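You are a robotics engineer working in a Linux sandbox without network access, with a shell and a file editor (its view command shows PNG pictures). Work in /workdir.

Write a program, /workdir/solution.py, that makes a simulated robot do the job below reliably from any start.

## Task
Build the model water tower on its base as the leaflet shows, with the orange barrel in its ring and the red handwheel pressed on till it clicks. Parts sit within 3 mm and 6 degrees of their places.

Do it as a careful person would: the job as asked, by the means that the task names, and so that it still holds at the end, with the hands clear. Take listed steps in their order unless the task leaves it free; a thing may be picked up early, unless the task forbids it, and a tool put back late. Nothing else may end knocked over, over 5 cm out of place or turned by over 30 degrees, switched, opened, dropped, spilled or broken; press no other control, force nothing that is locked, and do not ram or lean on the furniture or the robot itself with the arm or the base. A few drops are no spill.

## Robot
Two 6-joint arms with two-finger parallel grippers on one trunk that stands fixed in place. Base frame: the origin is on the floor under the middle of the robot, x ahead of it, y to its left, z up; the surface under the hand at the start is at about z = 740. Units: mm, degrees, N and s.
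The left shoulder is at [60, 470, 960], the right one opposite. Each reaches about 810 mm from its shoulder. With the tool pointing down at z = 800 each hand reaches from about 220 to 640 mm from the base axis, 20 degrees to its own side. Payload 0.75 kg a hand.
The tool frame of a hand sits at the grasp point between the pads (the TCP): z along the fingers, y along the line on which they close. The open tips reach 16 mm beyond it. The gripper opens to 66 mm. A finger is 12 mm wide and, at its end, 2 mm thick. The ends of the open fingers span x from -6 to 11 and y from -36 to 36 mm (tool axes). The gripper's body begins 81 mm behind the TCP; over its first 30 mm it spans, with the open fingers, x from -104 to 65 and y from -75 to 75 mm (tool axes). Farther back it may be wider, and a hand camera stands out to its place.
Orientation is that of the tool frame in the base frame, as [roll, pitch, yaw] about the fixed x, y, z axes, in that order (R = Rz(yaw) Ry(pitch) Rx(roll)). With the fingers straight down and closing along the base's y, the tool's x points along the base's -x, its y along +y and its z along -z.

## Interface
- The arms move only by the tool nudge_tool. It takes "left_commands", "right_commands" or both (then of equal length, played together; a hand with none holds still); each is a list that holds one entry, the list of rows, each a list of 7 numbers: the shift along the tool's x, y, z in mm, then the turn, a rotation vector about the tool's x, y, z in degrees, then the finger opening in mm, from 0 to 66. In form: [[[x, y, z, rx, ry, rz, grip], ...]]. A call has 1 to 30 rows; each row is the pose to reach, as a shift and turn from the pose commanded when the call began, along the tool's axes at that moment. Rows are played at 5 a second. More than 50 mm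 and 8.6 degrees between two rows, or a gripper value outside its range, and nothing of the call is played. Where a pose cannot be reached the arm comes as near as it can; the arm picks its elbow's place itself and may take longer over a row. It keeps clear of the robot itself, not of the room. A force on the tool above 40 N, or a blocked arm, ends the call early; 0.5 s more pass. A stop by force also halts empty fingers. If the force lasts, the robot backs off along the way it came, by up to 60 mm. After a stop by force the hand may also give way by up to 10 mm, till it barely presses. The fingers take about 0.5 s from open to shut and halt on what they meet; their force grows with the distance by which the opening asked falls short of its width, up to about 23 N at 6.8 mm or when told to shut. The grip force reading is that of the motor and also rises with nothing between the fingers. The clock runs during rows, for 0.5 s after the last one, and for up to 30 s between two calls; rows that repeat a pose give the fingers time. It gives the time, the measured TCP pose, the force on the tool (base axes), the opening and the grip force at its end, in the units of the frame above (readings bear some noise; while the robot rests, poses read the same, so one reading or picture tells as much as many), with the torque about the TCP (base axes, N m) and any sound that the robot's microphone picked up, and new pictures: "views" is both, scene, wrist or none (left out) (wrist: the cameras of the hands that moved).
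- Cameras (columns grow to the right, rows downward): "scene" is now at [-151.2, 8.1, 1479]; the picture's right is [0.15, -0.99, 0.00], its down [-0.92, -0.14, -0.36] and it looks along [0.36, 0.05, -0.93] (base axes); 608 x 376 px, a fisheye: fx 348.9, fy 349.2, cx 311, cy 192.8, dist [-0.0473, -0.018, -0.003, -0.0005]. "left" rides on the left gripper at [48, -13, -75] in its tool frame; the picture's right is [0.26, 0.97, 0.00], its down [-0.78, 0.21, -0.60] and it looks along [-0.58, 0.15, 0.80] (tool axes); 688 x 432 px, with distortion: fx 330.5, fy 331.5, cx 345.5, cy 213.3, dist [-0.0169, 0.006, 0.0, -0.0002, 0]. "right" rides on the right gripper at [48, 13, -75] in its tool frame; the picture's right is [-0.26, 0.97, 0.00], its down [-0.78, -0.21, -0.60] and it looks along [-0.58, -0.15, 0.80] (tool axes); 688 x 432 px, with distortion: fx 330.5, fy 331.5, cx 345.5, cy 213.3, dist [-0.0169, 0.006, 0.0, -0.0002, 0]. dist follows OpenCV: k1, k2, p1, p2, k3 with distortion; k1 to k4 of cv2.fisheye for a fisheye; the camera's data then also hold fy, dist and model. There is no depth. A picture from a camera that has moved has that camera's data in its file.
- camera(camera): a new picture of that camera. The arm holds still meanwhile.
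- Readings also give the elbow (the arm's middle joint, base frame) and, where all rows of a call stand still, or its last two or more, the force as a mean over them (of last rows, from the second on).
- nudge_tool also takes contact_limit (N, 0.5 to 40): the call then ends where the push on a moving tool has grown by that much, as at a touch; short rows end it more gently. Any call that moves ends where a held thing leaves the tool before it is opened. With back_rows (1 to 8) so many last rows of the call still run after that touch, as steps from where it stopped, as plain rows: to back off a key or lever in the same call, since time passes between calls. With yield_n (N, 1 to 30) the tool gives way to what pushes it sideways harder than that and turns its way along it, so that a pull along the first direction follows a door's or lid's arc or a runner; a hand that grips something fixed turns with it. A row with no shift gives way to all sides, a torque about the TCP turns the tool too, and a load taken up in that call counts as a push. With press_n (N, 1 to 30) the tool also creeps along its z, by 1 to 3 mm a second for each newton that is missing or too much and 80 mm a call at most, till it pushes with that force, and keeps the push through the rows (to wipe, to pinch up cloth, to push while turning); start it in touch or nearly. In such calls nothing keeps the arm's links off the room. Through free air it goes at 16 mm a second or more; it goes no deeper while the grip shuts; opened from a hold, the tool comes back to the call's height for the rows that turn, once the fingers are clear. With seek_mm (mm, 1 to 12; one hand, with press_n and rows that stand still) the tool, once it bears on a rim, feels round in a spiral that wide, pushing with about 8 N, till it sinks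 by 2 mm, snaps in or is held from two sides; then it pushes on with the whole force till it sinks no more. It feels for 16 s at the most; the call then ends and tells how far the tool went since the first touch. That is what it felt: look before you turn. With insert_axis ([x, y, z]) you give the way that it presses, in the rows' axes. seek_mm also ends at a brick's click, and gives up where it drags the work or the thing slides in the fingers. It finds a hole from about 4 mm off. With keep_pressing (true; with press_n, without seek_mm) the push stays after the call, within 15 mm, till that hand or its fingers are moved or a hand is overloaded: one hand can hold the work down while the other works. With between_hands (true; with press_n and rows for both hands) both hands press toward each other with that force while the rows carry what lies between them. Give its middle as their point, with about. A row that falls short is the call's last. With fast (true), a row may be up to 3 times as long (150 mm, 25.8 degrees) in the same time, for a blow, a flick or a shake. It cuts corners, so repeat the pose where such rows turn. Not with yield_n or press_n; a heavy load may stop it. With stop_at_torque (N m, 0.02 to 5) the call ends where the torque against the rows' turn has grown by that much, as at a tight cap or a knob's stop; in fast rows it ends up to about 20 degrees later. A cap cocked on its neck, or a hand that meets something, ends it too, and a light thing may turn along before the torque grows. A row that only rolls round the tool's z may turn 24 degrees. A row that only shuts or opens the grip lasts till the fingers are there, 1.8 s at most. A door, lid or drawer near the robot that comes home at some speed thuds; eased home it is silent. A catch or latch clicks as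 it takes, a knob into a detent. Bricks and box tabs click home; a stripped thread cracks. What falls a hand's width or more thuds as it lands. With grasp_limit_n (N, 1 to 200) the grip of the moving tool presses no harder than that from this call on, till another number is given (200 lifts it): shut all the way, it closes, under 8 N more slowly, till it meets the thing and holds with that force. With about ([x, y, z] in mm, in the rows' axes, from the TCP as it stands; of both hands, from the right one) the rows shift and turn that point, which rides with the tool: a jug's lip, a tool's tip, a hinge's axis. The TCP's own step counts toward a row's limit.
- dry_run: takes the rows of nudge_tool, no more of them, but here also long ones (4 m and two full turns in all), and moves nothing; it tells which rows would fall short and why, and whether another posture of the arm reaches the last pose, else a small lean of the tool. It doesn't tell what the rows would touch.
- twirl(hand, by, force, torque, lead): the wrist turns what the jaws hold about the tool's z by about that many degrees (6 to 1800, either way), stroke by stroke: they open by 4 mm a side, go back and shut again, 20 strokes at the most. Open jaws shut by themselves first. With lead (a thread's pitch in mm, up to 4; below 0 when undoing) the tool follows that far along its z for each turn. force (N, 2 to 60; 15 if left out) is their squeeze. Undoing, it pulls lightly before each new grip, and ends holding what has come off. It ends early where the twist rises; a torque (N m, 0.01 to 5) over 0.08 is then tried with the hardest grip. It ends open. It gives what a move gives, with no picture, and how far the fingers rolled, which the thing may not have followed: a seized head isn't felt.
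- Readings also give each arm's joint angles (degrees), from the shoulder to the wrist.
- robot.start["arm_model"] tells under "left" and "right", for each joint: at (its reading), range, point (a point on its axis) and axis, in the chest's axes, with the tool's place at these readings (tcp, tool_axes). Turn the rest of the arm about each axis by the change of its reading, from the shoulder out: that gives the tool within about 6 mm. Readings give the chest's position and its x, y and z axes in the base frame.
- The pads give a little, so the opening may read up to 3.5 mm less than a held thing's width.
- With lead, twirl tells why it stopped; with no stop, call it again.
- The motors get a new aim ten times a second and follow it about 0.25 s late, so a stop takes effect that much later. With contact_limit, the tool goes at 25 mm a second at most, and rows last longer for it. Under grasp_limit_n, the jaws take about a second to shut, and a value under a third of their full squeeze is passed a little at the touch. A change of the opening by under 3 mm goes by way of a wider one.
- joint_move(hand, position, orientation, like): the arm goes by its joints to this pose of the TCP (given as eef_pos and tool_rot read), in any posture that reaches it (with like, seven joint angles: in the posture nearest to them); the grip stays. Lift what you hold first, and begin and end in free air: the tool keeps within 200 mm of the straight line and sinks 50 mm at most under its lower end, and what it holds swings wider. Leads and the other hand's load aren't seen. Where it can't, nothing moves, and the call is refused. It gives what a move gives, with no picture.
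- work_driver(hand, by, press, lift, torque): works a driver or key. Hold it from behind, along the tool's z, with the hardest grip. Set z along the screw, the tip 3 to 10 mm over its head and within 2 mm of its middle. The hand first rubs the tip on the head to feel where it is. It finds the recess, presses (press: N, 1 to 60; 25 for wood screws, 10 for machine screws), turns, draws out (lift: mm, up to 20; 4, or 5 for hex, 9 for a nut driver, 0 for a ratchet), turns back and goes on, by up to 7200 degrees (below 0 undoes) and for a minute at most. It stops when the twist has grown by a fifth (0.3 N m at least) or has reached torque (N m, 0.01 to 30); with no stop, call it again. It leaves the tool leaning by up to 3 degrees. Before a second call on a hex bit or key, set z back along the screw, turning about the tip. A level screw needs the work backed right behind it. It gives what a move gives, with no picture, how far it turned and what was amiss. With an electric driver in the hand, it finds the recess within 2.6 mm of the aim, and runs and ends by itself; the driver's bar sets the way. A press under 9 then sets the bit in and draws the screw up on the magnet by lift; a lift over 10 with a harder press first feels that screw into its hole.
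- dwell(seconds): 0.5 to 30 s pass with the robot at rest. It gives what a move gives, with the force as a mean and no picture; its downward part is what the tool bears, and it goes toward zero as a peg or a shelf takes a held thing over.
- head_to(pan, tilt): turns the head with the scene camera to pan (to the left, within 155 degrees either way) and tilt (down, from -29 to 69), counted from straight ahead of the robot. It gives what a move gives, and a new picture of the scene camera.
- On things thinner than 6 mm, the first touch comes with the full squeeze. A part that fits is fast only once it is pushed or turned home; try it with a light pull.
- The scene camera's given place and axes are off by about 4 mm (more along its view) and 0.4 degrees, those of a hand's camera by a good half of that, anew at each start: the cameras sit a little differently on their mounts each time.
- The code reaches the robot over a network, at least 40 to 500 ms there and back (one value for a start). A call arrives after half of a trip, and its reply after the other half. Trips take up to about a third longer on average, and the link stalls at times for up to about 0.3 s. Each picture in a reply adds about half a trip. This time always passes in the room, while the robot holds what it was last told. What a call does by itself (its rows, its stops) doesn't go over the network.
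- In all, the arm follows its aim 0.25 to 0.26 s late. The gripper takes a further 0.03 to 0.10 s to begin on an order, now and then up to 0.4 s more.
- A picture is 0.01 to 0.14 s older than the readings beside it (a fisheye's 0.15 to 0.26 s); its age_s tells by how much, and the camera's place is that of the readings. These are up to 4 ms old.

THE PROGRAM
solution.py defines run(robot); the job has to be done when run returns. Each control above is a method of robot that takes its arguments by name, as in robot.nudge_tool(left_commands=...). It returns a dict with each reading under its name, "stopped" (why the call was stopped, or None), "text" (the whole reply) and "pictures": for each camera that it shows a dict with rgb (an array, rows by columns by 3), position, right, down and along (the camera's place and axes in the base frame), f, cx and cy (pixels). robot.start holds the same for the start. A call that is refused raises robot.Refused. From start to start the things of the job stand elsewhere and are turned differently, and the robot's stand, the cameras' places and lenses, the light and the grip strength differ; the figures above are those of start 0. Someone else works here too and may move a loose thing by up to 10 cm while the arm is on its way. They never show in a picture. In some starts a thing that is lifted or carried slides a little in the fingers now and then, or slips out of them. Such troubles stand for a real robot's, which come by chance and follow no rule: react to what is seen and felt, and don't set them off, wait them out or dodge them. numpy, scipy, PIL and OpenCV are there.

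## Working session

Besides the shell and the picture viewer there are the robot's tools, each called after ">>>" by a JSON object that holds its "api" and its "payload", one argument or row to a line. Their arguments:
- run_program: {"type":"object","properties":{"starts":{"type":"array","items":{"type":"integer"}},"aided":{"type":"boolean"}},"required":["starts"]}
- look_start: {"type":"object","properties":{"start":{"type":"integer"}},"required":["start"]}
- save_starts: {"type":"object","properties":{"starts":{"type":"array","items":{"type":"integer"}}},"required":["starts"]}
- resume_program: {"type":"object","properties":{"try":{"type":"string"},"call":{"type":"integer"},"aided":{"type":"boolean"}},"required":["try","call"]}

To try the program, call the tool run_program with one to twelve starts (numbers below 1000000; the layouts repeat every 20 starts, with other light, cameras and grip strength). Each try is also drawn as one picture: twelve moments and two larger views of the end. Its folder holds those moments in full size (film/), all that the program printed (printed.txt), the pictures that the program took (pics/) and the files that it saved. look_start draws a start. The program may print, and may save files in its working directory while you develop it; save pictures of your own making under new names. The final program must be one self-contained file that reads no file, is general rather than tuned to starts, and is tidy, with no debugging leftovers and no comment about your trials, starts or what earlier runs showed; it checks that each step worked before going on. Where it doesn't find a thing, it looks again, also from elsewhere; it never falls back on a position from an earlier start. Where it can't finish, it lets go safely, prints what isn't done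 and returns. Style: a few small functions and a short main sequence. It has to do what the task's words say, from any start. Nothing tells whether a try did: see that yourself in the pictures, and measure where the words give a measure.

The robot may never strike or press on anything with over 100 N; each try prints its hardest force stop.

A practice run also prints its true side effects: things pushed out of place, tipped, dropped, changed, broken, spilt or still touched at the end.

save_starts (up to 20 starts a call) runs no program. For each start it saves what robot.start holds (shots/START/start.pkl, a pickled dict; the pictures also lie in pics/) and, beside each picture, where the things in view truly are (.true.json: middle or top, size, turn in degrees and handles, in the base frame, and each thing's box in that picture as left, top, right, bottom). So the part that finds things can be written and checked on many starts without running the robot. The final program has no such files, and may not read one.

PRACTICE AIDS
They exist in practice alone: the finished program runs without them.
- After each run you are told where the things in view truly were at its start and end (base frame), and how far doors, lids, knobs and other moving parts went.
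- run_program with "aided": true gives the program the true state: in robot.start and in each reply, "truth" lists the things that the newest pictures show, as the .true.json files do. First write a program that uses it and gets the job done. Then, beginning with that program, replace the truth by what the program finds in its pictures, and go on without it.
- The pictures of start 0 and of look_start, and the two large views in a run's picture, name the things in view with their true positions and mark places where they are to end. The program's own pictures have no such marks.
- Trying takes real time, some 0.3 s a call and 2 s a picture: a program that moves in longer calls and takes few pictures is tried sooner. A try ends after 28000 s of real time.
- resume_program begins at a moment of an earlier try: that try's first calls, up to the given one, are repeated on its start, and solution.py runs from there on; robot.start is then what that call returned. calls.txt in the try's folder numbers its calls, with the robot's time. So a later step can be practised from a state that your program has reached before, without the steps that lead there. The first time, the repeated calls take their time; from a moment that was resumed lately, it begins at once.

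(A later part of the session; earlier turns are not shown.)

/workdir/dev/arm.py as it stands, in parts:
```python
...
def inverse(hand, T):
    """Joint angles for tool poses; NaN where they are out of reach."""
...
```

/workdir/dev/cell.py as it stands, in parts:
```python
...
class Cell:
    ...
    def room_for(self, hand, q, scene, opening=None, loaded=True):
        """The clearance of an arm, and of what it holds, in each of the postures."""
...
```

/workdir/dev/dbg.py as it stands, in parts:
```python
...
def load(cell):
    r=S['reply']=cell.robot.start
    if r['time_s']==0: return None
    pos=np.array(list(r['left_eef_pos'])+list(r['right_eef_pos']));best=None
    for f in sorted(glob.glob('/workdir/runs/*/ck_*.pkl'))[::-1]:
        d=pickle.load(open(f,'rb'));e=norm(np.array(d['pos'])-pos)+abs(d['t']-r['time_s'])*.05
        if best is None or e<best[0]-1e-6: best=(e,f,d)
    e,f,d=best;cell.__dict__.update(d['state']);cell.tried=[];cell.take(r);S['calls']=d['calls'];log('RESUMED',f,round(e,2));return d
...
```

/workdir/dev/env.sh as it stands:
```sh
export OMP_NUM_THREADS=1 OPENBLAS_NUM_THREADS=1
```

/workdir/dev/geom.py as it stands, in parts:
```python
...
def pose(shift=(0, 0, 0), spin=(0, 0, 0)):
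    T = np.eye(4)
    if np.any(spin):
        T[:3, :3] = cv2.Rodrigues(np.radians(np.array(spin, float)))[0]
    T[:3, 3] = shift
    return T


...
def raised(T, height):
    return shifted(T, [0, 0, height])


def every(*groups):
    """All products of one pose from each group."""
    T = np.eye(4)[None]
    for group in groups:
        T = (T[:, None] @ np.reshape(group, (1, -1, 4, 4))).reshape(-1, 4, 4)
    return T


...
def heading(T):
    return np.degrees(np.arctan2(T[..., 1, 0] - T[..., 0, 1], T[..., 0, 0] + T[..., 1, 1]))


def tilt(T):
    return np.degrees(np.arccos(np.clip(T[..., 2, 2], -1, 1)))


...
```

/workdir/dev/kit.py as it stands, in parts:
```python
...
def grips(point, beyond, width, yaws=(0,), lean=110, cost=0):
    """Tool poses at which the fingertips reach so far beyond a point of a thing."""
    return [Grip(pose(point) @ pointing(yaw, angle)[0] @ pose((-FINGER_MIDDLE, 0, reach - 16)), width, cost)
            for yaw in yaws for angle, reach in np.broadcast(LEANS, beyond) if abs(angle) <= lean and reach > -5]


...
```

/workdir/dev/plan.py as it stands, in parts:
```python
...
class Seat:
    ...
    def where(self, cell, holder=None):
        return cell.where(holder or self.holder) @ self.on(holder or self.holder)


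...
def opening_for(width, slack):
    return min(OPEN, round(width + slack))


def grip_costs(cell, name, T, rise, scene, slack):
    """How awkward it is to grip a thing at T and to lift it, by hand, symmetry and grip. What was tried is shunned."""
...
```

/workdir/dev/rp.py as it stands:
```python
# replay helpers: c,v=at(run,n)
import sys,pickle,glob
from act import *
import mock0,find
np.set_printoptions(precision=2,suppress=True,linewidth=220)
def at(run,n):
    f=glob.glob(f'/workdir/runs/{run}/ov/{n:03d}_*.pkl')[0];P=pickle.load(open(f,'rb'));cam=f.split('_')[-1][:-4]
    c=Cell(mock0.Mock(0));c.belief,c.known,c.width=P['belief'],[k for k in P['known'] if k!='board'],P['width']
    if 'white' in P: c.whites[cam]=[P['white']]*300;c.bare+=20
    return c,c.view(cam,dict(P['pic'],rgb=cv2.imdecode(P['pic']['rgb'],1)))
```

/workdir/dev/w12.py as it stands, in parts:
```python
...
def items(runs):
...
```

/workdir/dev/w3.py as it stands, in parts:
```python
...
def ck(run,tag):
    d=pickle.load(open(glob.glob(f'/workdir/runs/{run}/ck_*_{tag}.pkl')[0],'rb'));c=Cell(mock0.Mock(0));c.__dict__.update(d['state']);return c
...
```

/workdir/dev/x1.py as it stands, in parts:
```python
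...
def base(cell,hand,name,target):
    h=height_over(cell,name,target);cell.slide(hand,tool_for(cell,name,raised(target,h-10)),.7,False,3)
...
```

```bash
cd /workdir/runs/031_start204; n=$(grep -n "install wheel" log.txt | head -1 | cut -d: -f1); tail -n +$n log.txt | cut -c1-190 | grep -v "travel\|-> " | head -120
```

```text
1129.8 #559  install wheel
1129.8 #559   transfer wheel
1138.4 #562    plan wheel left lean 40 w28 from [399.1 134.9 745.6] -133 tilt 39 to STOP [ 367.8 -135.8  740. ] 0 6.9s
1138.4 #562    grasp left wheel [ 28 0] 30
1148.8 #564     see 564_left wheel True m0.71 n258 d[-0.3 -0.9 -0.7 -0.9 -1.5 -0. ] sd[1.8 1.7 1.9 2.1 2.  0.2] 
1152.6 #566     slide left by [ -1.9   0.9 -19.5] miss [ 1.6 -2.   2. ] [ 0.  -0.5 -0. ] F[ 1.8 -1.2  1.5] w44.0
1152.6 #567     see 567_left wheel True m0.70 n258 d[ 0.3 -0.2  0.4 -0.2 -0.5  0. ] sd[0.4 0.4 0.6 0.9 0.9 0.2] 
1154.5 #568     slide left by [ -3.6   1.3 -18.9] miss [0.7 0.3 1.2] [-0.1 -0.1  0. ] F[ 0.7 -1.8  1. ] w44.0
1154.5 #569     see 569_left wheel True m0.73 n255 d[ 0.1 -0.3  0.1 -0.2 -0.2 -0. ] sd[0.3 0.3 0.4 0.7 0.7 0.2] 
1156.4 #570     slide left by [ -2.5  -1.  -16.2] miss [ 0.1 -0.6  0.2] [ 0.2 -0.1 -0. ] F[ 2.6 -0.2  1.8] w44.0
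1158.0 #571    lift left wheel
1160.0 #572     slide left by [ 0.  0. 30.] miss [-1.4  0.6 -2.5] [0.1 0.2 0.1] F[-1.1  1.4 -3.4] w26.3
1160.0 #573     see 573_left wheel True m0.61 n218 d[-0.2  0.7  0.6  1.3 -0.9 -0.1] sd[0.8 0.9 1.  2.  2.  1.2] 
1160.0 #573    put_down left wheel
1160.0 #573     carry left wheel
1180.1 #577     see 577_left wheel True m0.68 n218 d[-0.2  0.3  0.2 -0.1  0.1 -0.1] sd[0.6 0.6 0.8 1.6 1.6 1.3] 
1181.9 #578     slide left by [-1.1 -0.2 -7.1] miss [ 0.3 -0.4  2.8] [-0.1 -0.2 -0.1] F[-0.9  3.4  1.7] w26.3
1182.9 #579     slide left by [-0.3  0.4 -2.8] miss [-0.7 -0.4  0.6] [-0.1 -0.2 -0.1] F[-1.3  3.7  2.9] w26.3
1182.9 #579     sink left wheel 8
1184.9 #580      slide left by [  0.7   0.4 -16. ] miss [-1.6  0.1 -0.2] [ 0.1 -0.1 -0.2] F[-2.9  6.8  1.5] w26.3
1185.9 #581      slide left by [ 1.6 -0.1 -2.4] miss [-1.9  0.2  0.2] [ 0.1 -0.  -0.3] F[-1.7  6.4  1.8] w26.3
1187.7 #582     slide left by [ 1.9 -0.2 -9.2] miss [-1.6 -1.7  3.3] [-0.2 -0.  -0.4] F[-4.7  6.5  5. ] w26.3
1187.7 #582     let_go left
1187.7 #582      relax left
1192.6 #585      slide left by [-22.2  23.6  38. ] miss [ 1.2 -0.4 -0.7] [ 0.2  0.1 -0.1] F[ 2.3 -6.7 -2.7] w36.3
1192.6 #585   transfer wheel
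1192.6 #585    plan wheel right lean 50 w28 from [ 366.2 -137.5  740.3] -0 tilt 0 to seat [520.7 -38.2 768.6] -6 0.2s
1192.6 #585    grasp right wheel [ 28 0] 30
1208.7 #589     see 589_right wheel True m0.72 n261 d[ 3.1  0.6 -0.8  0.4  0.3 -0. ] sd[3.5 3.5 8.3 7.2 7.2 0.2] 
1212.4 #591     slide right by [  3.4  13.5 -14. ] miss [-0.8 -0.7  0.1] [-0.4  0.1  0.2] F[-2.1 -1.8  1.7] w44.0
1212.4 #592     see 592_right wheel True m0.66 n261 d[-0.1 -0.5  0.6 -0.1  0.1  0. ] sd[0.3 0.8 0.4 0.3 0.3 0.2] 
1214.3 #593     slide right by [  0.8  13.4 -10.4] miss [-1.3 -0.3  1.3] [-0.1  0.2  0.2] F[-3.4 -1.8  3.1] w44.0
1214.3 #594     see 594_right wheel True m0.64 n261 d[-0.   0.1 -0.1  0.1  0.1  0. ] sd[0.3 0.5 0.3 0.2 0.2 0.2] 
1216.4 #595     slide right by [  1.3  11.9 -11. ] miss [-0.   0.1  0.2] [-0.1  0.1  0.1] F[-2.1 -1.9  2.5] w44.0
1218.1 #596    lift right wheel
1220.3 #597     slide right by [ 0.  0. 30.] miss [-0.4 -0.1 -3.1] [-0.1  0.3 -0.1] F[ 3.   1.4 -4.5] w26.9
1220.3 #598     see 598_right wheel True m0.56 n237 d[ 0.3 -1.2 -0.1 -0.3 -0.2  0.1] sd[0.5 1.1 1.  2.4 1.3 1.2] 
1220.3 #598    insert right wheel
1220.3 #598     carry right wheel
1224.8 #599     watch right wheel 8.8
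1232.2 #601     pass_gate right wheel [8.8 base] 5
1232.2 #603      see 602_left base True m0.41 n295 d[ 1.4 -0.4  0.3 -0.  -0.2  0.6] sd[1.1 1.1 0.6 0.2 0.2 0.7] 
1232.2 #603      see 603_right base True m0.54 n298 d[-1.1  0.3  0.6  0.1  0.2 -0.2] sd[0.7 0.7 0.5 0.2 0.2 0.2] 
1232.2 #603      see 602_left wheel True m0.57 n226 d[-0.8 -0.3  0.3  0.4 -0.2 -0. ] sd[0.4 0.9 0.8 1.7 1.  1.4] 
1232.2 #603      see 603_right wheel True m0.45 n240 d[ 0.4 -0.2 -0.1 -0.7  0.2 -0.1] sd[0.3 0.6 0.5 0.8 0.7 1.4] 
1235.0 #604      slide right by [ -0.3  -0.8 -16. ] miss [0.6 0.9 2.6] [ 0.1 -0.1  0.1] F[-4.  -2.   1.2] w26.9
1236.0 #605      slide right by [-0.6 -0.9 -2.6] miss [ 0.1 -0.1 -0.8] [-0.1 -0.1 -0.2] F[1.8 1.  2. ] w26.9
1236.0 #607      see 606_left base True m0.41 n241 d[-0.1  0.1 -0.1  0.  -0.   0. ] sd[0.3 0.4 0.4 0.1 0.1 0.1] 
1236.0 #607      see 607_right base True m0.48 n311 d[ 0.2  0.4  0.2  0.  -0.  -0.1] sd[0.3 0.3 0.3 0.1 0.1 0.1] 
1236.0 #607      see 606_left wheel True m0.63 n224 d[-0.3 -0.2 -0.1 -0.6 -0.4 -0.2] sd[0.4 0.8 0.8 1.7 1.  1.5] 
1236.0 #607      see 607_right wheel True m0.49 n240 d[ 0.3  0.1  0.   0.5  0.4 -0.1] sd[0.2 0.5 0.5 0.8 0.8 1.4] 
1236.0 #607      sink right wheel 5
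1239.0 #608       slide right by [  0.1   0.3 -10.9] miss [0.3 0.4 2.9] [-0.   0.1 -0.1] F[-9.4 -5.9  4. ] w26.9
1240.1 #609       slide right by [-0.3 -0.4 -2.9] miss [-0.   0.   0.9] [-0.   0.1 -0. ] F[-3.4 -2.2  2.5] w26.9
1240.1 #609      sink right wheel 5
1241.8 #610     slide right by [ 0.  -0.  -6.9] miss [0.1 0.2 6.4] [ 0.2 -0.1  0.1] F[-3.2 -2.   2.8] w26.9
1241.8 #610     let_go right
1241.8 #610      relax right
1246.6 #613      slide right by [  6.8 -38.   31.8] miss [-0.3 -0.  -1.9] [-0.1  0.4 -0.1] F[ 7.5  4.2 -3.1] w36.9
1246.6 #614     see 614_left base True m0.46 n211 d[ 0.   0.2  0.   0.  -0.  -0.3] sd[1.5 1.5 0.4 0.1 0.1 1. ] 
1251.2 #617   see 617_right base True m0.51 n377 d[ 0.9 -0.8  0.4  0.  -0.   0.5] sd[0.9 0.9 0.4 0.1 0.1 0.5] 
1251.2 #617   see 617_right wheel True m0.67 n261 d[-0.7  1.5  1.1  0.3 -0.1  0. ] sd[2.  2.  3.  1.5 1.5 0.2] 
1254.0 #619   see 619_left base True m0.51 n312 d[-0.7  1.3  0.3  0.  -0.  -0.5] sd[0.9 0.9 0.5 0.2 0.2 0.5] 
1254.0 #619   see 619_left wheel True m0.72 n263 d[ 0.4 -1.5  0.7 -0.5  0.1 -0. ] sd[0.3 0.9 0.6 0.4 0.4 0.2] 
1254.0 #619   seated wheel True [-0.3 -0.2  1.9 -0.2 -0.  -0. ]
1254.0 #619  press_wheel
1267.6 #622   !! Trouble there is no way to grip the wheel
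```

```bash
cd /workdir/runs; for r in 031_* 027_*; do echo -n "$r: "; n=$(grep -n "insert .* wheel" $r/log.txt | tail -1 | cut -d: -f1); tail -n +$n $r/log.txt | grep -A1 -m1 SOUND | tail -1 | sed 's/ \+/ /g' | cut -c1-120 | tr '\n' ' ';  grep "plan wheel" $r/log.txt | tail -1 | awk '{printf "%s %s ", $5,$7}'; grep "seated wheel" $r/log.txt | tail -1 | sed 's/.*True//'; done; grep -h SOUND 031_*/log.txt | sed 's/.*SOUND//' | sed 's/[0-9.]\+/N/g' | sort | uniq -c | cut -c1-200
```

```text
031_start1000: 1391.8 #650 slide left by [ 0.4 -0.3 -7.5] miss [-0.3 -0.3 4. ] [0.1 0.1 0.1] F[-3.4 5.3 6.8] w26.3 left 30  [ 0.2  0.   1.3 -0.3 -0.1 -0. ]
031_start1006: 1289.6 #638 slide right by [ 0.4 0.4 -7.6] miss [ 0.1 -0.3 3.9] [ 0.2 -0.1 0.4] F[-7.8 -8. 9.5] w26.4 right 30  [-0.2 -0.   0.8  0.1  0.5  0. ]
031_start1009: 1083.3 #608 sink right wheel 5 right 30  [ 0.  -0.1  1.1  0.   0.2  0. ]
031_start1010: 1400.8 #629 sink right wheel 5 right 30  [ 0.2  0.1  1.1  0.1  0.1 -0. ]
031_start1011: 1236.3 #700 slide right by [ 0.4 0.3 -5.3] miss [-0.1 0.2 3.2] [-0.1 -0.2 -0.1] F[-4.2 -6.5 7. ] w26.4 right 30  [-0.2 -0.   0.7  0.3  0.3 -0. ]
031_start1013: 1095.7 #587 slide left by [ 0.4 -0.5 -5.8] miss [-0.2 -0.1 3.9] [-0. -0.2 0.1] F[-3.6 9.3 7.1] w27.0 left 30  [ 0.2  0.2  1.3  0.2 -0.  -0. ]
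031_start1018: 1139.0 #628 slide right by [ 0.6 0.8 -7.3] miss [0.2 0.1 3.8] [ 0.3 -0. -0.2] F[-9.9 -7.6 5.2] w26.1 right 40  [-0.1  0.1  0.8  0.1  0.2  0. ]
031_start1019: 1271.5 #642 slide right by [ 0.7 0.3 -6.8] miss [0.1 0.2 3.9] [ 0.1 0.1 -0.2] F[-9. -7.4 7. ] w26.2 right 40  [-0.   0.1  1.  -0.2 -0.2 -0. ]
031_start1027: 1243.2 #626 sink left wheel 5 left 50  [-0.2 -0.   0.6  0.2  0.3  0. ]
031_start1028: 1072.0 #608 grip left 36 -> 35.4 left 40  [ 0.  -0.1  0.9  0.2  0.2  0. ]
031_start201: 1492.5 #695 slide right by [ 0.1 -0.3 -7.7] miss [-0.2 -0.1 3.9] [ 0.2 0.1 -0.2] F[-5.7 -6.2 10.5] w26.5 right 30  [-0.  -0.   0.6  0.1  0.6 -0. ]
031_start204: right 50  [-0.3 -0.2  1.9 -0.2 -0.  -0. ]
027_start100: 1136.6 #573 slide left by [-0.4 -0.4 -5.9] miss [ 0.2 -0.2 4.4] [-0.3 0.1 -0.2] F[-3.6 6.5 5.3] w26.2 left 30  [-0.2  0.   1.   0.2  0.4 -0. ]
027_start101: 1371.0 #652 slide right by [ 0.7 -0.5 -6.9] miss [0.1 0.5 4.1] [ 0. -0.2 0.1] F[-3.3 -6.5 5.8] w26.4 right 30  [-0.1 -0.   1.2 -0.1  0.2 -0. ]
027_start102: 1161.8 #651 slide right by [ 1.1 0.3 -6.9] miss [-0.5 -0.4 3.7] [-0.2 -0. -0. ] F[-2.8 -5. 7.4] w26.9 right 30  [-0.3  0.1  0.8  0.3  0.2 -0. ]
027_start103: 1117.5 #594 slide right by [ 0.5 -0.5 -6.3] miss [0.4 0.8 4.4] [-0. -0. 0.2] F[ -7.7 -10.2 11.2] w26.6 right 30  [-0.1 -0.   1.   0.2  0.1 -0. ]
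027_start104: 1157.5 #629 grip right 37 -> 36.5 right 50  [ 0.2 -0.2  1.  -0.2  0.  -0. ]
027_start105: 1268.8 #695 slide right by [ -0.3 0.4 -13.9] miss [1.5 0.6 7.8] [ 0.4 -0.3 -0.1] F[-3.1 -4.1 9.6] w0.0 right 30  [-0.1 -0.6  1.9  0.3  0.3 -0. ]
027_start106: 1187.0 #594 slide right by [ 0.3 0.3 -6.5] miss [ 0.8 -0.3 3.9] [0. 0.2 0.2] F[-4.5 -4.4 5.9] w26.1 right 30  [0.2 0.  1.2 0.2 0.2 0. ]
027_start107: 1272.1 #628 slide right by [-0.6 -0. -8. ] miss [ 0.5 -0.3 3.5] [ 0.1 -0.1 -0.1] F[-3.6 -6. 5.5] w26.6 right 30  [-0.1  0.1  0.8  0.3  0.2 -0. ]
027_start109: 1147.1 #601 slide right by [-0.4 0.6 -6. ] miss [0.6 0.2 4. ] [ 0.2 -0.1 0.1] F[-5.8 -6.3 5.2] w26.2 right 30  [ 0.4 -0.   1.3  0.   0.   0. ]
027_start110: 1190.6 #647 slide right by [-0.4 -0.1 -7.8] miss [0.9 0.8 4.1] [ 0.3 -0. -0.1] F[-6.2 -5.1 7.6] w26.8 right 30  [ 0.3 -0.   1.1  0.1  0.1 -0. ]
027_start111: 1256.5 #621 slide right by [ 0.1 0.3 -5.9] miss [0.5 0.1 4.2] [ 0. -0.2 -0.3] F[-5.1 -6.1 7. ] w26.4 right 30  [0.5 0.  1.2 0.4 0.  0. ]
027_start118: 1234.5 #638 grip right 37 -> 36.8 right 40  [ 0.1 -0.1  1.2  0.1 -0.1  0. ]
     11  None ['heard: snap']
```

```bash
cd /workdir/runs; for r in 031_start201 031_start1006 031_start1013; do echo == $r; grep -B14 -m1 '!! Lost the ladder' $r/log.txt | grep -v "travel\|-> " | cut -c1-170 | sed 's/ \+/ /g'; done
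```

```text
== 031_start201
 861.8 #370 see 370_right platform True m0.54 n450 d[ 0.7 0.5 0.9 -0.4 -1.1 0.1] sd[2. 2. 3. 1.5 1.5 2.5] 
 869.7 #373 see 373_left base True m0.64 n104 d[-0.4 0.3 -0.1 0. 0. 0. ] sd[1. 1. 0.4 0.2 0.2 0.5] 
 869.7 #373 see 373_left frame True m0.47 n111 d[ 0.1 -0.1 -0.3 -0.1 0. -0. ] sd[0.2 0.3 0.4 0.2 0.2 0.2] 
 869.7 #373 see 373_left platform True m0.54 n450 d[-0.5 0.1 -0.5 0.1 0.3 -0.3] sd[0.3 0.3 0.5 0.3 0.2 0.2] 
 869.7 #373 seated platform True [ 0.3 0.5 0.4 -0.2 -0.8 -0.1]
 871.7 #374 CHECKPOINT platform 374
 871.7 #374 install ladder
 871.7 #374 transfer ladder
 871.7 #374 plan ladder left lean 20 w22 from [509.2 198.6 749.8] -91 tilt 0 to seat [346.8 6.5 755. ] -83 0.1s
 871.7 #374 grasp left ladder [ 22 0] 40
 877.1 #376 see 376_left ladder False m0.33 n450 d[-2.5 -1.8 0.4 0.9 -0.9 -2.4] sd[2.8 2.8 2. 2.7 2.7 2.7] 
 877.1 #376 !! Lost the ladder is not where it should be
== 031_start1006
 709.7 #323 see 323_right frame True m0.43 n273 d[ 0. 0.3 -0.2 -0.1 0.1 0.1] sd[0.4 0.2 0.4 0.2 0.2 0.3] 
 709.7 #323 see 323_right platform True m0.58 n450 d[-0.7 1. -0.5 -0.3 0.1 0.3] sd[2. 2. 3. 1.5 1.5 2.5] 
 712.9 #325 see 325_left base True m0.70 n301 d[ 0.7 -0.8 0.2 -0.1 -0. -0.4] sd[1. 1. 0.4 0.1 0.2 0.5] 
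 712.9 #325 see 325_left frame False m0.33 n163 d[ 0.1 0.2 -0. -0.1 -0. -0.1] sd[0.3 0.2 0.3 0.2 0.2 0.2] 
 712.9 #325 see 325_left platform True m0.51 n450 d[ 0.3 0.1 0.5 -0.1 -0.1 -0.2] sd[0.4 0.3 0.5 0.2 0.2 0.3] 
 712.9 #325 seated platform True [-0.4 1. -0.2 -0.3 0.1 0.3]
 714.8 #326 CHECKPOINT platform 326
 714.8 #326 install ladder
 714.8 #326 transfer ladder
 714.8 #326 plan ladder left lean 30 w22 from [397.5 205.5 745.6] -89 tilt 0 to seat [380.6 -9.6 753.4] -91 0.2s
 714.8 #326 grasp left ladder [ 22 0] 40
 721.2 #328 see 328_left ladder False m0.39 n450 d[-1.5 -3.9 5.1 -3.6 -0.3 -0.8] sd[2.8 2.8 2.1 2.7 2.7 2.7] 
 721.2 #328 !! Lost the ladder is not where it should be
== 031_start1013
 670.9 #327 see 327_left platform True m0.59 n450 d[ 0.9 -0.5 0.1 -0.7 -0.3 0. ] sd[2. 2. 3. 1.5 1.5 2.5] 
 675.9 #330 see 330_right base True m0.42 n271 d[ 0.3 0.3 0.2 0. -0. 0.1] sd[1. 1. 0.5 0.2 0.2 0.5] 
 675.9 #330 see 330_right frame True m0.66 n35 d[ 0.4 -0.3 -0.1 -0.1 -0. -0.3] sd[0.2 0.3 0.4 0.3 0.3 0.2] 
 675.9 #330 see 330_right platform True m0.52 n450 d[-0.4 0.1 -1. 0.4 -0. 0.2] sd[0.3 0.4 0.5 0.2 0.3 0.2] 
 675.9 #330 seated platform True [ 0.6 -0.2 -0.4 -0.4 -0.2 0.4]
 677.5 #331 CHECKPOINT platform 331
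 677.5 #331 install ladder
 677.5 #331 transfer ladder
 677.5 #331 plan ladder left lean 10 w22 from [408.3 196.1 747. ] -90 tilt 0 to seat [386.6 28.7 753.4] -180 0.2s
 677.5 #331 grasp left ladder [ 22 0] 40
 683.3 #333 see 333_left ladder False m0.28 n450 d[ 3.1 -11.4 -0.1 -6. -3. -3.5] sd[2.8 2.8 2. 2.7 2.7 2.7] 
 683.3 #333 !! Lost the ladder is not where it should be
```

```bash
cd /workdir/dev; . ./env.sh; cat w3.py; cat arm.py | sed -n 1,140p; ls ../runs/031_start204/ck_*
```

```text
from rp import *
import t2,json,time
def ck(run,tag):
    d=pickle.load(open(glob.glob(f'/workdir/runs/{run}/ck_*_{tag}.pkl')[0],'rb'));c=Cell(mock0.Mock(0));c.__dict__.update(d['state']);return c
if __name__=='__main__':
    c=ck('020_start5','platform');name='ladder';sc=c.scene([name,*HANDS])
    a=grip_costs(c,name,c.where(name),30,sc,TAKING).min(1);b=grip_costs(c,name,SEATS[name].where(c),SEATS[name].rise,sc,LEAVING).min(1)
    G=THINGS[name].grips
    for h in(0,1):
        print('take',HANDS[h],[(G[i].width,LEANS[i%23],round(a[h,i],1)) for i in range(len(G)) if np.isfinite(a[h,i])])
        print('seat',HANDS[h],[(G[i].width,LEANS[i%23],round(b[h,i],1)) for i in range(len(G)) if np.isfinite(b[h,i])])
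    st=stops_for(c,name,sc);print(len(st),[ (s.place[:2,3].round().tolist(),round(heading(s.place))) for s in st][:30])
    cv2.imwrite('v/a.png',cv2.resize(np.clip(c.bare*4,0,255).astype(np.uint8)[::-1,::-1],None,fx=3,fy=3))
from geom import *


# ---------------------------------------------------------------- the arms

HANDS = ('left', 'right')
OTHER = {'left': 'right', 'right': 'left'}
SHOULDER = {'left': (60, 470, 960), 'right': (60, -470, 960)}
UPPER_ARM, FOREARM, WRIST = (59.55, 0, 300), 300, 199.7
LINKS = [(2, (0, 0, 0)), (1, UPPER_ARM), (1, (0, 0, FOREARM)), (2, (0, 0, 0)), (1, (0, 0, 0)), (2, (0, 0, WRIST))]
LOWEST = np.array([-100, -85, 22, -130, 12, -168])
HIGHEST = np.array([100, 64, 150, 130, 119, 168])
MOUNT = {'left': pose((47.8, -12.65, -74.5), (-31.15, -23.97, 72.4)),
         'right': pose((47.8, 12.65, -74.5), (-25.7, -33.35, 100.76))}
OPEN = 66


def joint_frames(hand, q):
    """The frames of the six joints, and the tool's."""
    T, frames = pose(SHOULDER[hand]), []
    for j, (axis, link) in enumerate(LINKS):
        frames.append(T @ turn(axis, q[..., j]))
        T = frames[-1] @ pose(link)
    return frames + [T]


def forward(hand, q):
    return joint_frames(hand, q)[-1]


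def inverse(hand, T):
    """Joint angles for tool poses; NaN where they are out of reach."""
    x, y, z = np.moveaxis(T[..., :3, 3] - WRIST * T[..., :3, 2] - SHOULDER[hand], -1, 0)
    upper, crank = norm(UPPER_ARM), np.arctan2(UPPER_ARM[0], UPPER_ARM[2])
    with np.errstate(invalid='ignore'):
        bend = np.arccos((x * x + y * y + z * z - upper ** 2 - FOREARM ** 2) / (2 * upper * FOREARM))
    waist = np.arctan2(y, x)
    lift = np.arctan2(np.hypot(x, y), z) - np.arctan2(FOREARM * np.sin(bend), upper + FOREARM * np.cos(bend))
    M = turn(1, -np.degrees(lift + bend)) @ turn(2, -np.degrees(waist)) @ T
    return np.degrees(np.stack([waist, lift - crank, bend + crank, np.arctan2(M[..., 1, 2], M[..., 0, 2]),
                                np.arccos(np.clip(M[..., 2, 2], -1, 1)), np.arctan2(M[..., 2, 1], -M[..., 2, 0])], -1))


def pointing(yaw, lean):
    """Tool orientations that point down and, by the lean, toward the yaw."""
    return every(turn(2, yaw), turn(1, 180 - np.asarray(lean)))


def strain(q):
    """How awkward postures are; infinite beyond the joints' ranges."""
    margin = np.nan_to_num(np.minimum(q - LOWEST, HIGHEST - q), nan=-1)
    cost = np.maximum(0, 1 - margin / [20, 12, 30, 60, 20, 30]) ** 2 @ [1, 1, 2.5, 1, 1, 1]
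    return np.where(margin.min(-1) < 0, np.inf, cost)


def gravity_load(hand, q):
    """The torque of the arm's weight on each joint, in N m."""
    frames = joint_frames(hand, q)
    shoulder, elbow, wrist = (frames[j][..., :3, 3] for j in (1, 2, 3))
    masses = [(1, (shoulder + elbow) / 2, 1.0), (2, (elbow + wrist) / 2, 1.1), (5, wrist + 90 * frames[5][..., :3, 2], 1.0)]
    return np.stack([sum(np.cross(frames[j][..., :3, axis], at - frames[j][..., :3, 3])[..., 2] * -0.0098 * mass
                         for link, at, mass in masses if link >= j) for j, (axis, _) in enumerate(LINKS)], -1)


def friction_band(hand, q):
    """The middle and the half width of the band in which each joint comes to rest off its command."""
    load = gravity_load(hand, q)
    return load * [0, 0.155, 0.07, 0.5, 0.3, 0], abs(load) * [0, 0.06, 0, 0, 0, 0] + [0.12, 0.45, 0.28, 0.07, 0.14, 0.07]


# ---------------------------------------------------------------- the hand

FINGER_TIP = [(8.2, 35.4, 16), (-1.7, 35.4, 16), (-1.7, 32.9, 16), (8.2, 32.8, 16)]
FINGER_KNEE = [(20, 59, -42), (-21.6, 57, -42), (-21.6, 38.4, -42), (18.9, 40, -42)]
FINGER_ROOT = [(31, 62, -50), (-25, 62, -50), (-25, 39, -50), (31, 40, -50)]
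FINGER_FOOT = [(25, 62, -85), (-28, 62, -85), (-28, 40, -85), (25, 40, -85)]
HAND_BODY = [((-22, 22), (-75, 75), (-111, -81)), ((-25, 25), (-30, 30), (-220, -111)),
             ((22, 65), (-22, 22), (-100, -64)), ((-86, -25), (-25, 25), (-141, -105)),
             ((-110, -86), (-24, 24), (-140, -98))]


def finger_rings(opening, *sections):
    rings = np.add(sections, [0, (opening - OPEN) / 2, 0])
    return rings, (rings * [1, -1, 1])[:, ::-1]


def finger_shape():
    shape = Shape([Solid('dark', rings) for rings in finger_rings(OPEN, FINGER_KNEE, FINGER_TIP)], 1.0)
    shape.weight *= shape.points[:, 2] > -40
    return shape


@lru_cache(None)
def finger_hulls(opening):
    return [Hull(rings.reshape(-1, 3)) for sections in ((FINGER_KNEE, FINGER_TIP), (FINGER_FOOT, FINGER_ROOT, FINGER_KNEE))
            for rings in finger_rings(opening, *sections)]


BODY_HULLS = [brick('dark', *sides).hull for sides in HAND_BODY]


@lru_cache(None)
def hand_balls(opening):
    """Balls (x, y, z, radius) that fill the hand, with more room to spare the farther they are from the tips."""
    sections = np.array([FINGER_FOOT, FINGER_ROOT, FINGER_KNEE, FINGER_TIP])
    balls = []
    for z in (14.7, 11.5, 7.5, 2.5, -4, -12, -22, -35, -52, -72):
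        ring = np.array([[np.interp(z, sections[:, 0, 2], sections[:, k, i]) for i in (0, 1)] for k in range(4)])
        (x0, y0), (x1, y1) = ring.min(0), ring.max(0)
        r = (y1 - y0) / 2
        balls += [(x, side * (y0 + r + (opening - OPEN) / 2), z, r + 0.05 * (16 - z)) for side in (1, -1)
                  for x in np.linspace(x0 + r, x1 - r, int(np.ceil((x1 - x0) / (2 * r))))]
    for sides in HAND_BODY:
        r = np.ptp(sides, axis=1).min() / 2
        axes = [np.linspace(low + r, high - r, int(np.ceil((high - low) / (2 * r)))) for low, high in sides]
        balls += [(*at, r + 7) for at in product(*axes)]
    return np.array(balls)


def arm_balls(hand, q, carried):
    """The balls that the tool carries and those of the forearm, in the base frame, for many postures."""
    frames = joint_frames(hand, q)
    forearm = np.c_[np.zeros((5, 2)), np.linspace(0, -240, 5)]
    return (np.concatenate([apply(frames[-1], carried[:, :3]), apply(frames[3], forearm)], -2),
            np.r_[carried[:, 3], [42] * 5])
../runs/031_start204/ck_078_survey.pkl
../runs/031_start204/ck_103_base.pkl
../runs/031_start204/ck_139_leg1.pkl
../runs/031_start204/ck_177_leg2.pkl
../runs/031_start204/ck_215_leg3.pkl
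../runs/031_start204/ck_253_leg4.pkl
../runs/031_start204/ck_299_frame.pkl
../runs/031_start204/ck_333_platform.pkl
../runs/031_start204/ck_391_ladder.pkl
../runs/031_start204/ck_452_pipe.pkl
../runs/031_start204/ck_488_green.pkl
../runs/031_start204/ck_525_cream.pkl
../runs/031_start204/ck_559_roof.pkl
```

```bash
cd /workdir/dev; . ./env.sh; cat > w31.py <<'E'
from w3 import *
import os
def seatcost(c,base,name,slack=LEAVING):
    tower=[(THINGS['base'].hulls,base)]+[(THINGS[n].hulls,base@s.place) for n,s in SEATS.items()]
    ar=[(THINGS[n].hulls,c.where(n)) for n in('rack','leaflet')]
    return grip_costs(c,name,base@SEATS[name].place,SEATS[name].rise,ar+tower[:list(SEATS).index(name)+1],slack)
if __name__=='__main__':
  rng=np.random.default_rng(0)
  for run in sorted(os.listdir('../runs')):
    if run[:3] not in('031','027'): continue
    c=ck(run,'base');c.tried=[];B=c.where('base');out=f'{run} {B[:2,3].round()} {heading(B):.0f}'
    for name in('wheel','barrel','ladder'):
        k=seatcost(c,B,name);P=[seatcost(c,B@pose((*rng.normal(0,4,2),0),(0,0,rng.normal(0,2))),name).min() for _ in range(8)]
        out+=f' | {name[:3]} {k.min():.1f} n{np.isfinite(k).sum()} worst {max(P):.1f} inf{np.isinf(P).sum()}'
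    print(out)
E
time python w31.py
```

```text
027_start100 [419. -31.] -164 | whe 1.1 n14 worst 1.1 inf0 | bar 1.1 n13 worst 1.2 inf0 | lad 0.8 n73 worst 0.8 inf0
027_start101 [404.  16.] -80 | whe 0.8 n30 worst 0.8 inf0 | bar 0.8 n65 worst 0.8 inf0 | lad 0.8 n92 worst 0.8 inf0
027_start102 [467. -44.] -167 | whe 0.8 n36 worst 0.8 inf0 | bar 2.4 n3 worst inf inf2 | lad 1.0 n70 worst 1.0 inf0
027_start103 [406. -73.] -104 | whe 0.9 n21 worst 1.0 inf0 | bar 0.8 n64 worst 0.8 inf0 | lad 0.7 n106 worst 0.7 inf0
027_start104 [452.  -2.] -9 | whe 2.8 n1 worst 3.0 inf0 | bar 0.8 n84 worst 0.8 inf0 | lad 0.8 n78 worst 0.8 inf0
027_start105 [488. -16.] -116 | whe 0.9 n29 worst 1.0 inf0 | bar 0.8 n59 worst 0.8 inf0 | lad 1.0 n55 worst 1.0 inf0
027_start106 [441. -13.] -91 | whe 0.8 n29 worst 0.8 inf0 | bar 0.8 n66 worst 0.8 inf0 | lad 1.0 n103 worst 1.0 inf0
027_start107 [521.   4.] -100 | whe 0.8 n28 worst 0.8 inf0 | bar 0.8 n65 worst 0.8 inf0 | lad 1.1 n95 worst 1.2 inf0
027_start109 [479.  10.] -91 | whe 0.8 n27 worst 0.8 inf0 | bar 0.8 n68 worst 0.8 inf0 | lad 1.0 n106 worst 1.2 inf0
027_start110 [437. -58.] -115 | whe 1.0 n25 worst 1.0 inf0 | bar 0.8 n47 worst 0.8 inf0 | lad 1.0 n104 worst 1.0 inf0
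027_start111 [520. -16.] -149 | whe 0.9 n37 worst 0.9 inf0 | bar 1.5 n9 worst 1.6 inf0 | lad 1.0 n35 worst 1.0 inf0
027_start118 [448. -10.] -11 | whe 2.0 n3 worst 2.7 inf0 | bar 0.8 n74 worst 0.8 inf0 | lad 0.8 n78 worst 0.8 inf0
031_start1000 [418. -31.] -164 | whe 1.1 n14 worst 1.1 inf0 | bar 1.1 n13 worst 1.5 inf0 | lad 0.8 n72 worst 0.8 inf0
031_start1006 [441. -14.] -91 | whe 0.8 n29 worst 0.8 inf0 | bar 0.8 n64 worst 0.8 inf0 | lad 1.0 n102 worst 1.0 inf0
031_start1009 [482.  11.] -84 | whe 0.8 n27 worst 0.8 inf0 | bar 0.8 n73 worst 0.8 inf0 | lad 1.1 n97 worst 1.1 inf0
031_start1010 [435. -59.] -116 | whe 1.0 n25 worst 1.0 inf0 | bar 0.8 n46 worst 0.8 inf0 | lad 1.0 n100 worst 1.0 inf0
031_start1011 [478. -18.] -122 | whe 1.0 n30 worst 1.0 inf0 | bar 0.8 n47 worst 0.8 inf0 | lad 0.9 n40 worst 1.0 inf0
031_start1013 [387. -30.] -180 | whe 1.0 n6 worst 1.1 inf0 | bar 1.7 n6 worst 2.2 inf0 | lad 0.8 n92 worst 0.8 inf0
031_start1018 [447.  -9.] -12 | whe 1.9 n3 worst 2.7 inf0 | bar 0.8 n73 worst 0.8 inf0 | lad 0.8 n78 worst 0.8 inf0
031_start1019 [439.   1.] -21 | whe 1.2 n7 worst 1.4 inf0 | bar 0.8 n62 worst 0.8 inf0 | lad 0.8 n59 worst 0.8 inf0
031_start1027 [525.   7.] -113 | whe 0.8 n30 worst 0.9 inf0 | bar 0.8 n49 worst 0.8 inf0 | lad 1.0 n53 worst 1.0 inf0
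031_start1028 [438.  11.] 34 | whe 2.2 n3 worst inf inf1 | bar 0.8 n80 worst 0.8 inf0 | lad 1.4 n19 worst 1.5 inf0
031_start201 [405.  13.] -83 | whe 0.8 n29 worst 0.8 inf0 | bar 0.8 n72 worst 0.8 inf0 | lad 0.8 n92 worst 0.8 inf0
031_start204 [450.   0.] -6 | whe 3.0 n1 worst 3.2 inf0 | bar 0.8 n86 worst 0.8 inf0 | lad 0.8 n81 worst 0.8 inf0
real	2m34.305s
user	2m30.495s
sys	0m2.092s
```

```bash
cd /workdir/dev; . ./env.sh; cat > w32.py <<'E'
from w31 import *
for run,name in(('031_start204','wheel'),('031_start1028','wheel'),('031_start1018','wheel'),('027_start102','barrel'),('031_start1013','barrel')):
    c=ck(run,'base');B=c.where('base');th=THINGS[name];T=B@SEATS[name].place
    tower=[(THINGS['base'].hulls,B)]+[(THINGS[n].hulls,B@s.place) for n,s in SEATS.items()]
    sc=[(THINGS[n].hulls,c.where(n)) for n in('rack','leaflet')]+tower[:list(SEATS).index(name)+1]
    tools=every(T,th.symmetries,[g.tool for g in th.grips]);tools=tools[tools[:,2,2]<.05]
    st=np.array([tools,tools@pose((0,0,-25)),tools@pose((0,0,-50)),raised(tools,30)]);R=[]
    for h in HANDS:
        q=inverse(h,st);m=np.nan_to_num(np.minimum(q-LOWEST,HIGHEST-q),nan=-99).min(0);ok=m.min(1)>-6
        g=c.room_for(h,q[:,ok],sc,opening_for(th.grips[0].width,LEAVING),False).min(0)
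        R+=[(h[0],round(180-tilt(t)),round(float(a),1),int(mm.argmin())+1,round(float(mm.min()),1)) for t,a,mm in zip(tools[ok],g,m[ok]) if a>-4]
    print(run,sorted(set(R),key=lambda r:-min(r[2],r[4]))[:12])
E
python w32.py; cat w29.py; python - <<'E'
import pickle
s=pickle.load(open('/workdir/shots/0/start.pkl','rb'))
print([j['range'] for j in s['arm_model']['left']['joints']] if 'joints' in s['arm_model']['left'] else s['arm_model']['left'])
E
```

```text
031_start204 [('r', 50, 0.3, 2, 3.1), ('r', 40, -1.3, 2, 3.6)]
031_start1028 [('l', 40, 2.0, 2, 2.1), ('l', 50, 2.2, 2, 1.6), ('l', 40, 0.6, 2, 2.0)]
031_start1018 [('r', 40, 3.6, 2, 2.0), ('r', 50, 3.5, 2, 0.6), ('r', 50, 0.4, 2, 9.2), ('r', 40, -0.9, 2, 2.2), ('r', 40, -1.4, 2, 9.9), ('r', 30, -3.8, 2, 2.3)]
027_start102 [('l', 50, 4.1, 2, 1.3), ('l', 40, 0.6, 2, 0.7), ('l', 50, 3.3, 2, 0.5), ('l', 40, -0.1, 2, -0.1), ('l', 40, -0.3, 2, 0.4), ('l', 50, -0.4, 2, 8.4), ('l', 50, -0.7, 2, 7.6), ('l', 40, -1.8, 2, -0.5)]
031_start1013 [('l', 60, 5.0, 2, 4.4), ('l', 50, 4.0, 2, 6.9), ('l', 50, 3.2, 2, 6.3), ('l', 60, 2.9, 2, 3.9), ('l', 60, 2.1, 2, 11.4), ('l', 40, 0.6, 2, 7.8), ('l', 40, -0.1, 2, 7.2), ('l', 40, -0.3, 2, 7.9), ('l', 60, -0.5, 2, 10.8), ('l', 50, -0.5, 2, 13.4), ('l', 50, -0.7, 2, 12.8), ('l', 40, 4.5, 2, -1.3)]
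from w3 import *
import sys,os
runs={}
for f in sorted(glob.glob('/workdir/runs/02[457]_start*/ck_*_survey.pkl')): r=f.split('/')[-2];runs[int(r[9:])%20]=r
for L in sorted(runs)[int(sys.argv[1])::2]:
    c=ck(runs[L],'survey');t=time.process_time();T=best_base_pose(c);S=c.where('base');B=S if T is None else T;out=[]
    tower=[(THINGS['base'].hulls,B)]+[(THINGS[n].hulls,B@s.place) for n,s in SEATS.items()];ar=[(THINGS[n].hulls,c.where(n)) for n in('rack','leaflet')]
    for n in('wheel','barrel','ladder'):
        i=list(SEATS).index(n);a=grip_costs(c,n,c.where(n),THINGS[n].lift,c.scene(['base',*HANDS,*list(SEATS)[:i+1]]),TAKING).min(1);b=grip_costs(c,n,B@SEATS[n].place,SEATS[n].rise,ar+tower[:i+1],LEAVING).min(1)
        out.append(f'{n} take {a.min():.1f} seat {b.min():.1f} direct {(a+b).min():.1f}')
    print(L,(B-S)[:2,3].round(),round(twist(B@inv(S))[5]),*out,f'{time.process_time()-t:.0f}s',flush=True)
{'at': [-38.47, 2.28, 0.0, 89.02, -0.1, 90.86, -38.41], 'range': [[-175.0, 175.0], [-104.0, 70.0], [0.0, 0.0], [2.0, 178.0], [-175.0, 175.0], [-105.0, 126.0], [-175.0, 175.0]], 'point': [[60.0, 470.0, -48.0], [60.0, 470.0, 0.0], [60.0, 470.0, 0.0], [115.9, 514.5, 297.4], [272.5, 638.8, 292.8], [350.8, 701.0, 290.5], [347.6, 698.7, 185.9]], 'axis': [[0.0, 0.0, -1.0], [-0.6221, 0.7829, 0.0], [0.0, 0.0, 0.0], [-0.6221, 0.7829, 0.0], [-0.7827, -0.6219, 0.0228], [-0.6221, 0.783, 0.0017], [0.0307, 0.0222, 0.9993]], 'slides': [False, False, False, False, False, False, False], 'tcp': [344.7, 696.6, 90.9], 'tool_axes': [[-0.9996, -0.0015, 0.0299], [-0.0022, 0.9998, -0.0222], [-0.0299, -0.0222, -0.9993]]}
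```

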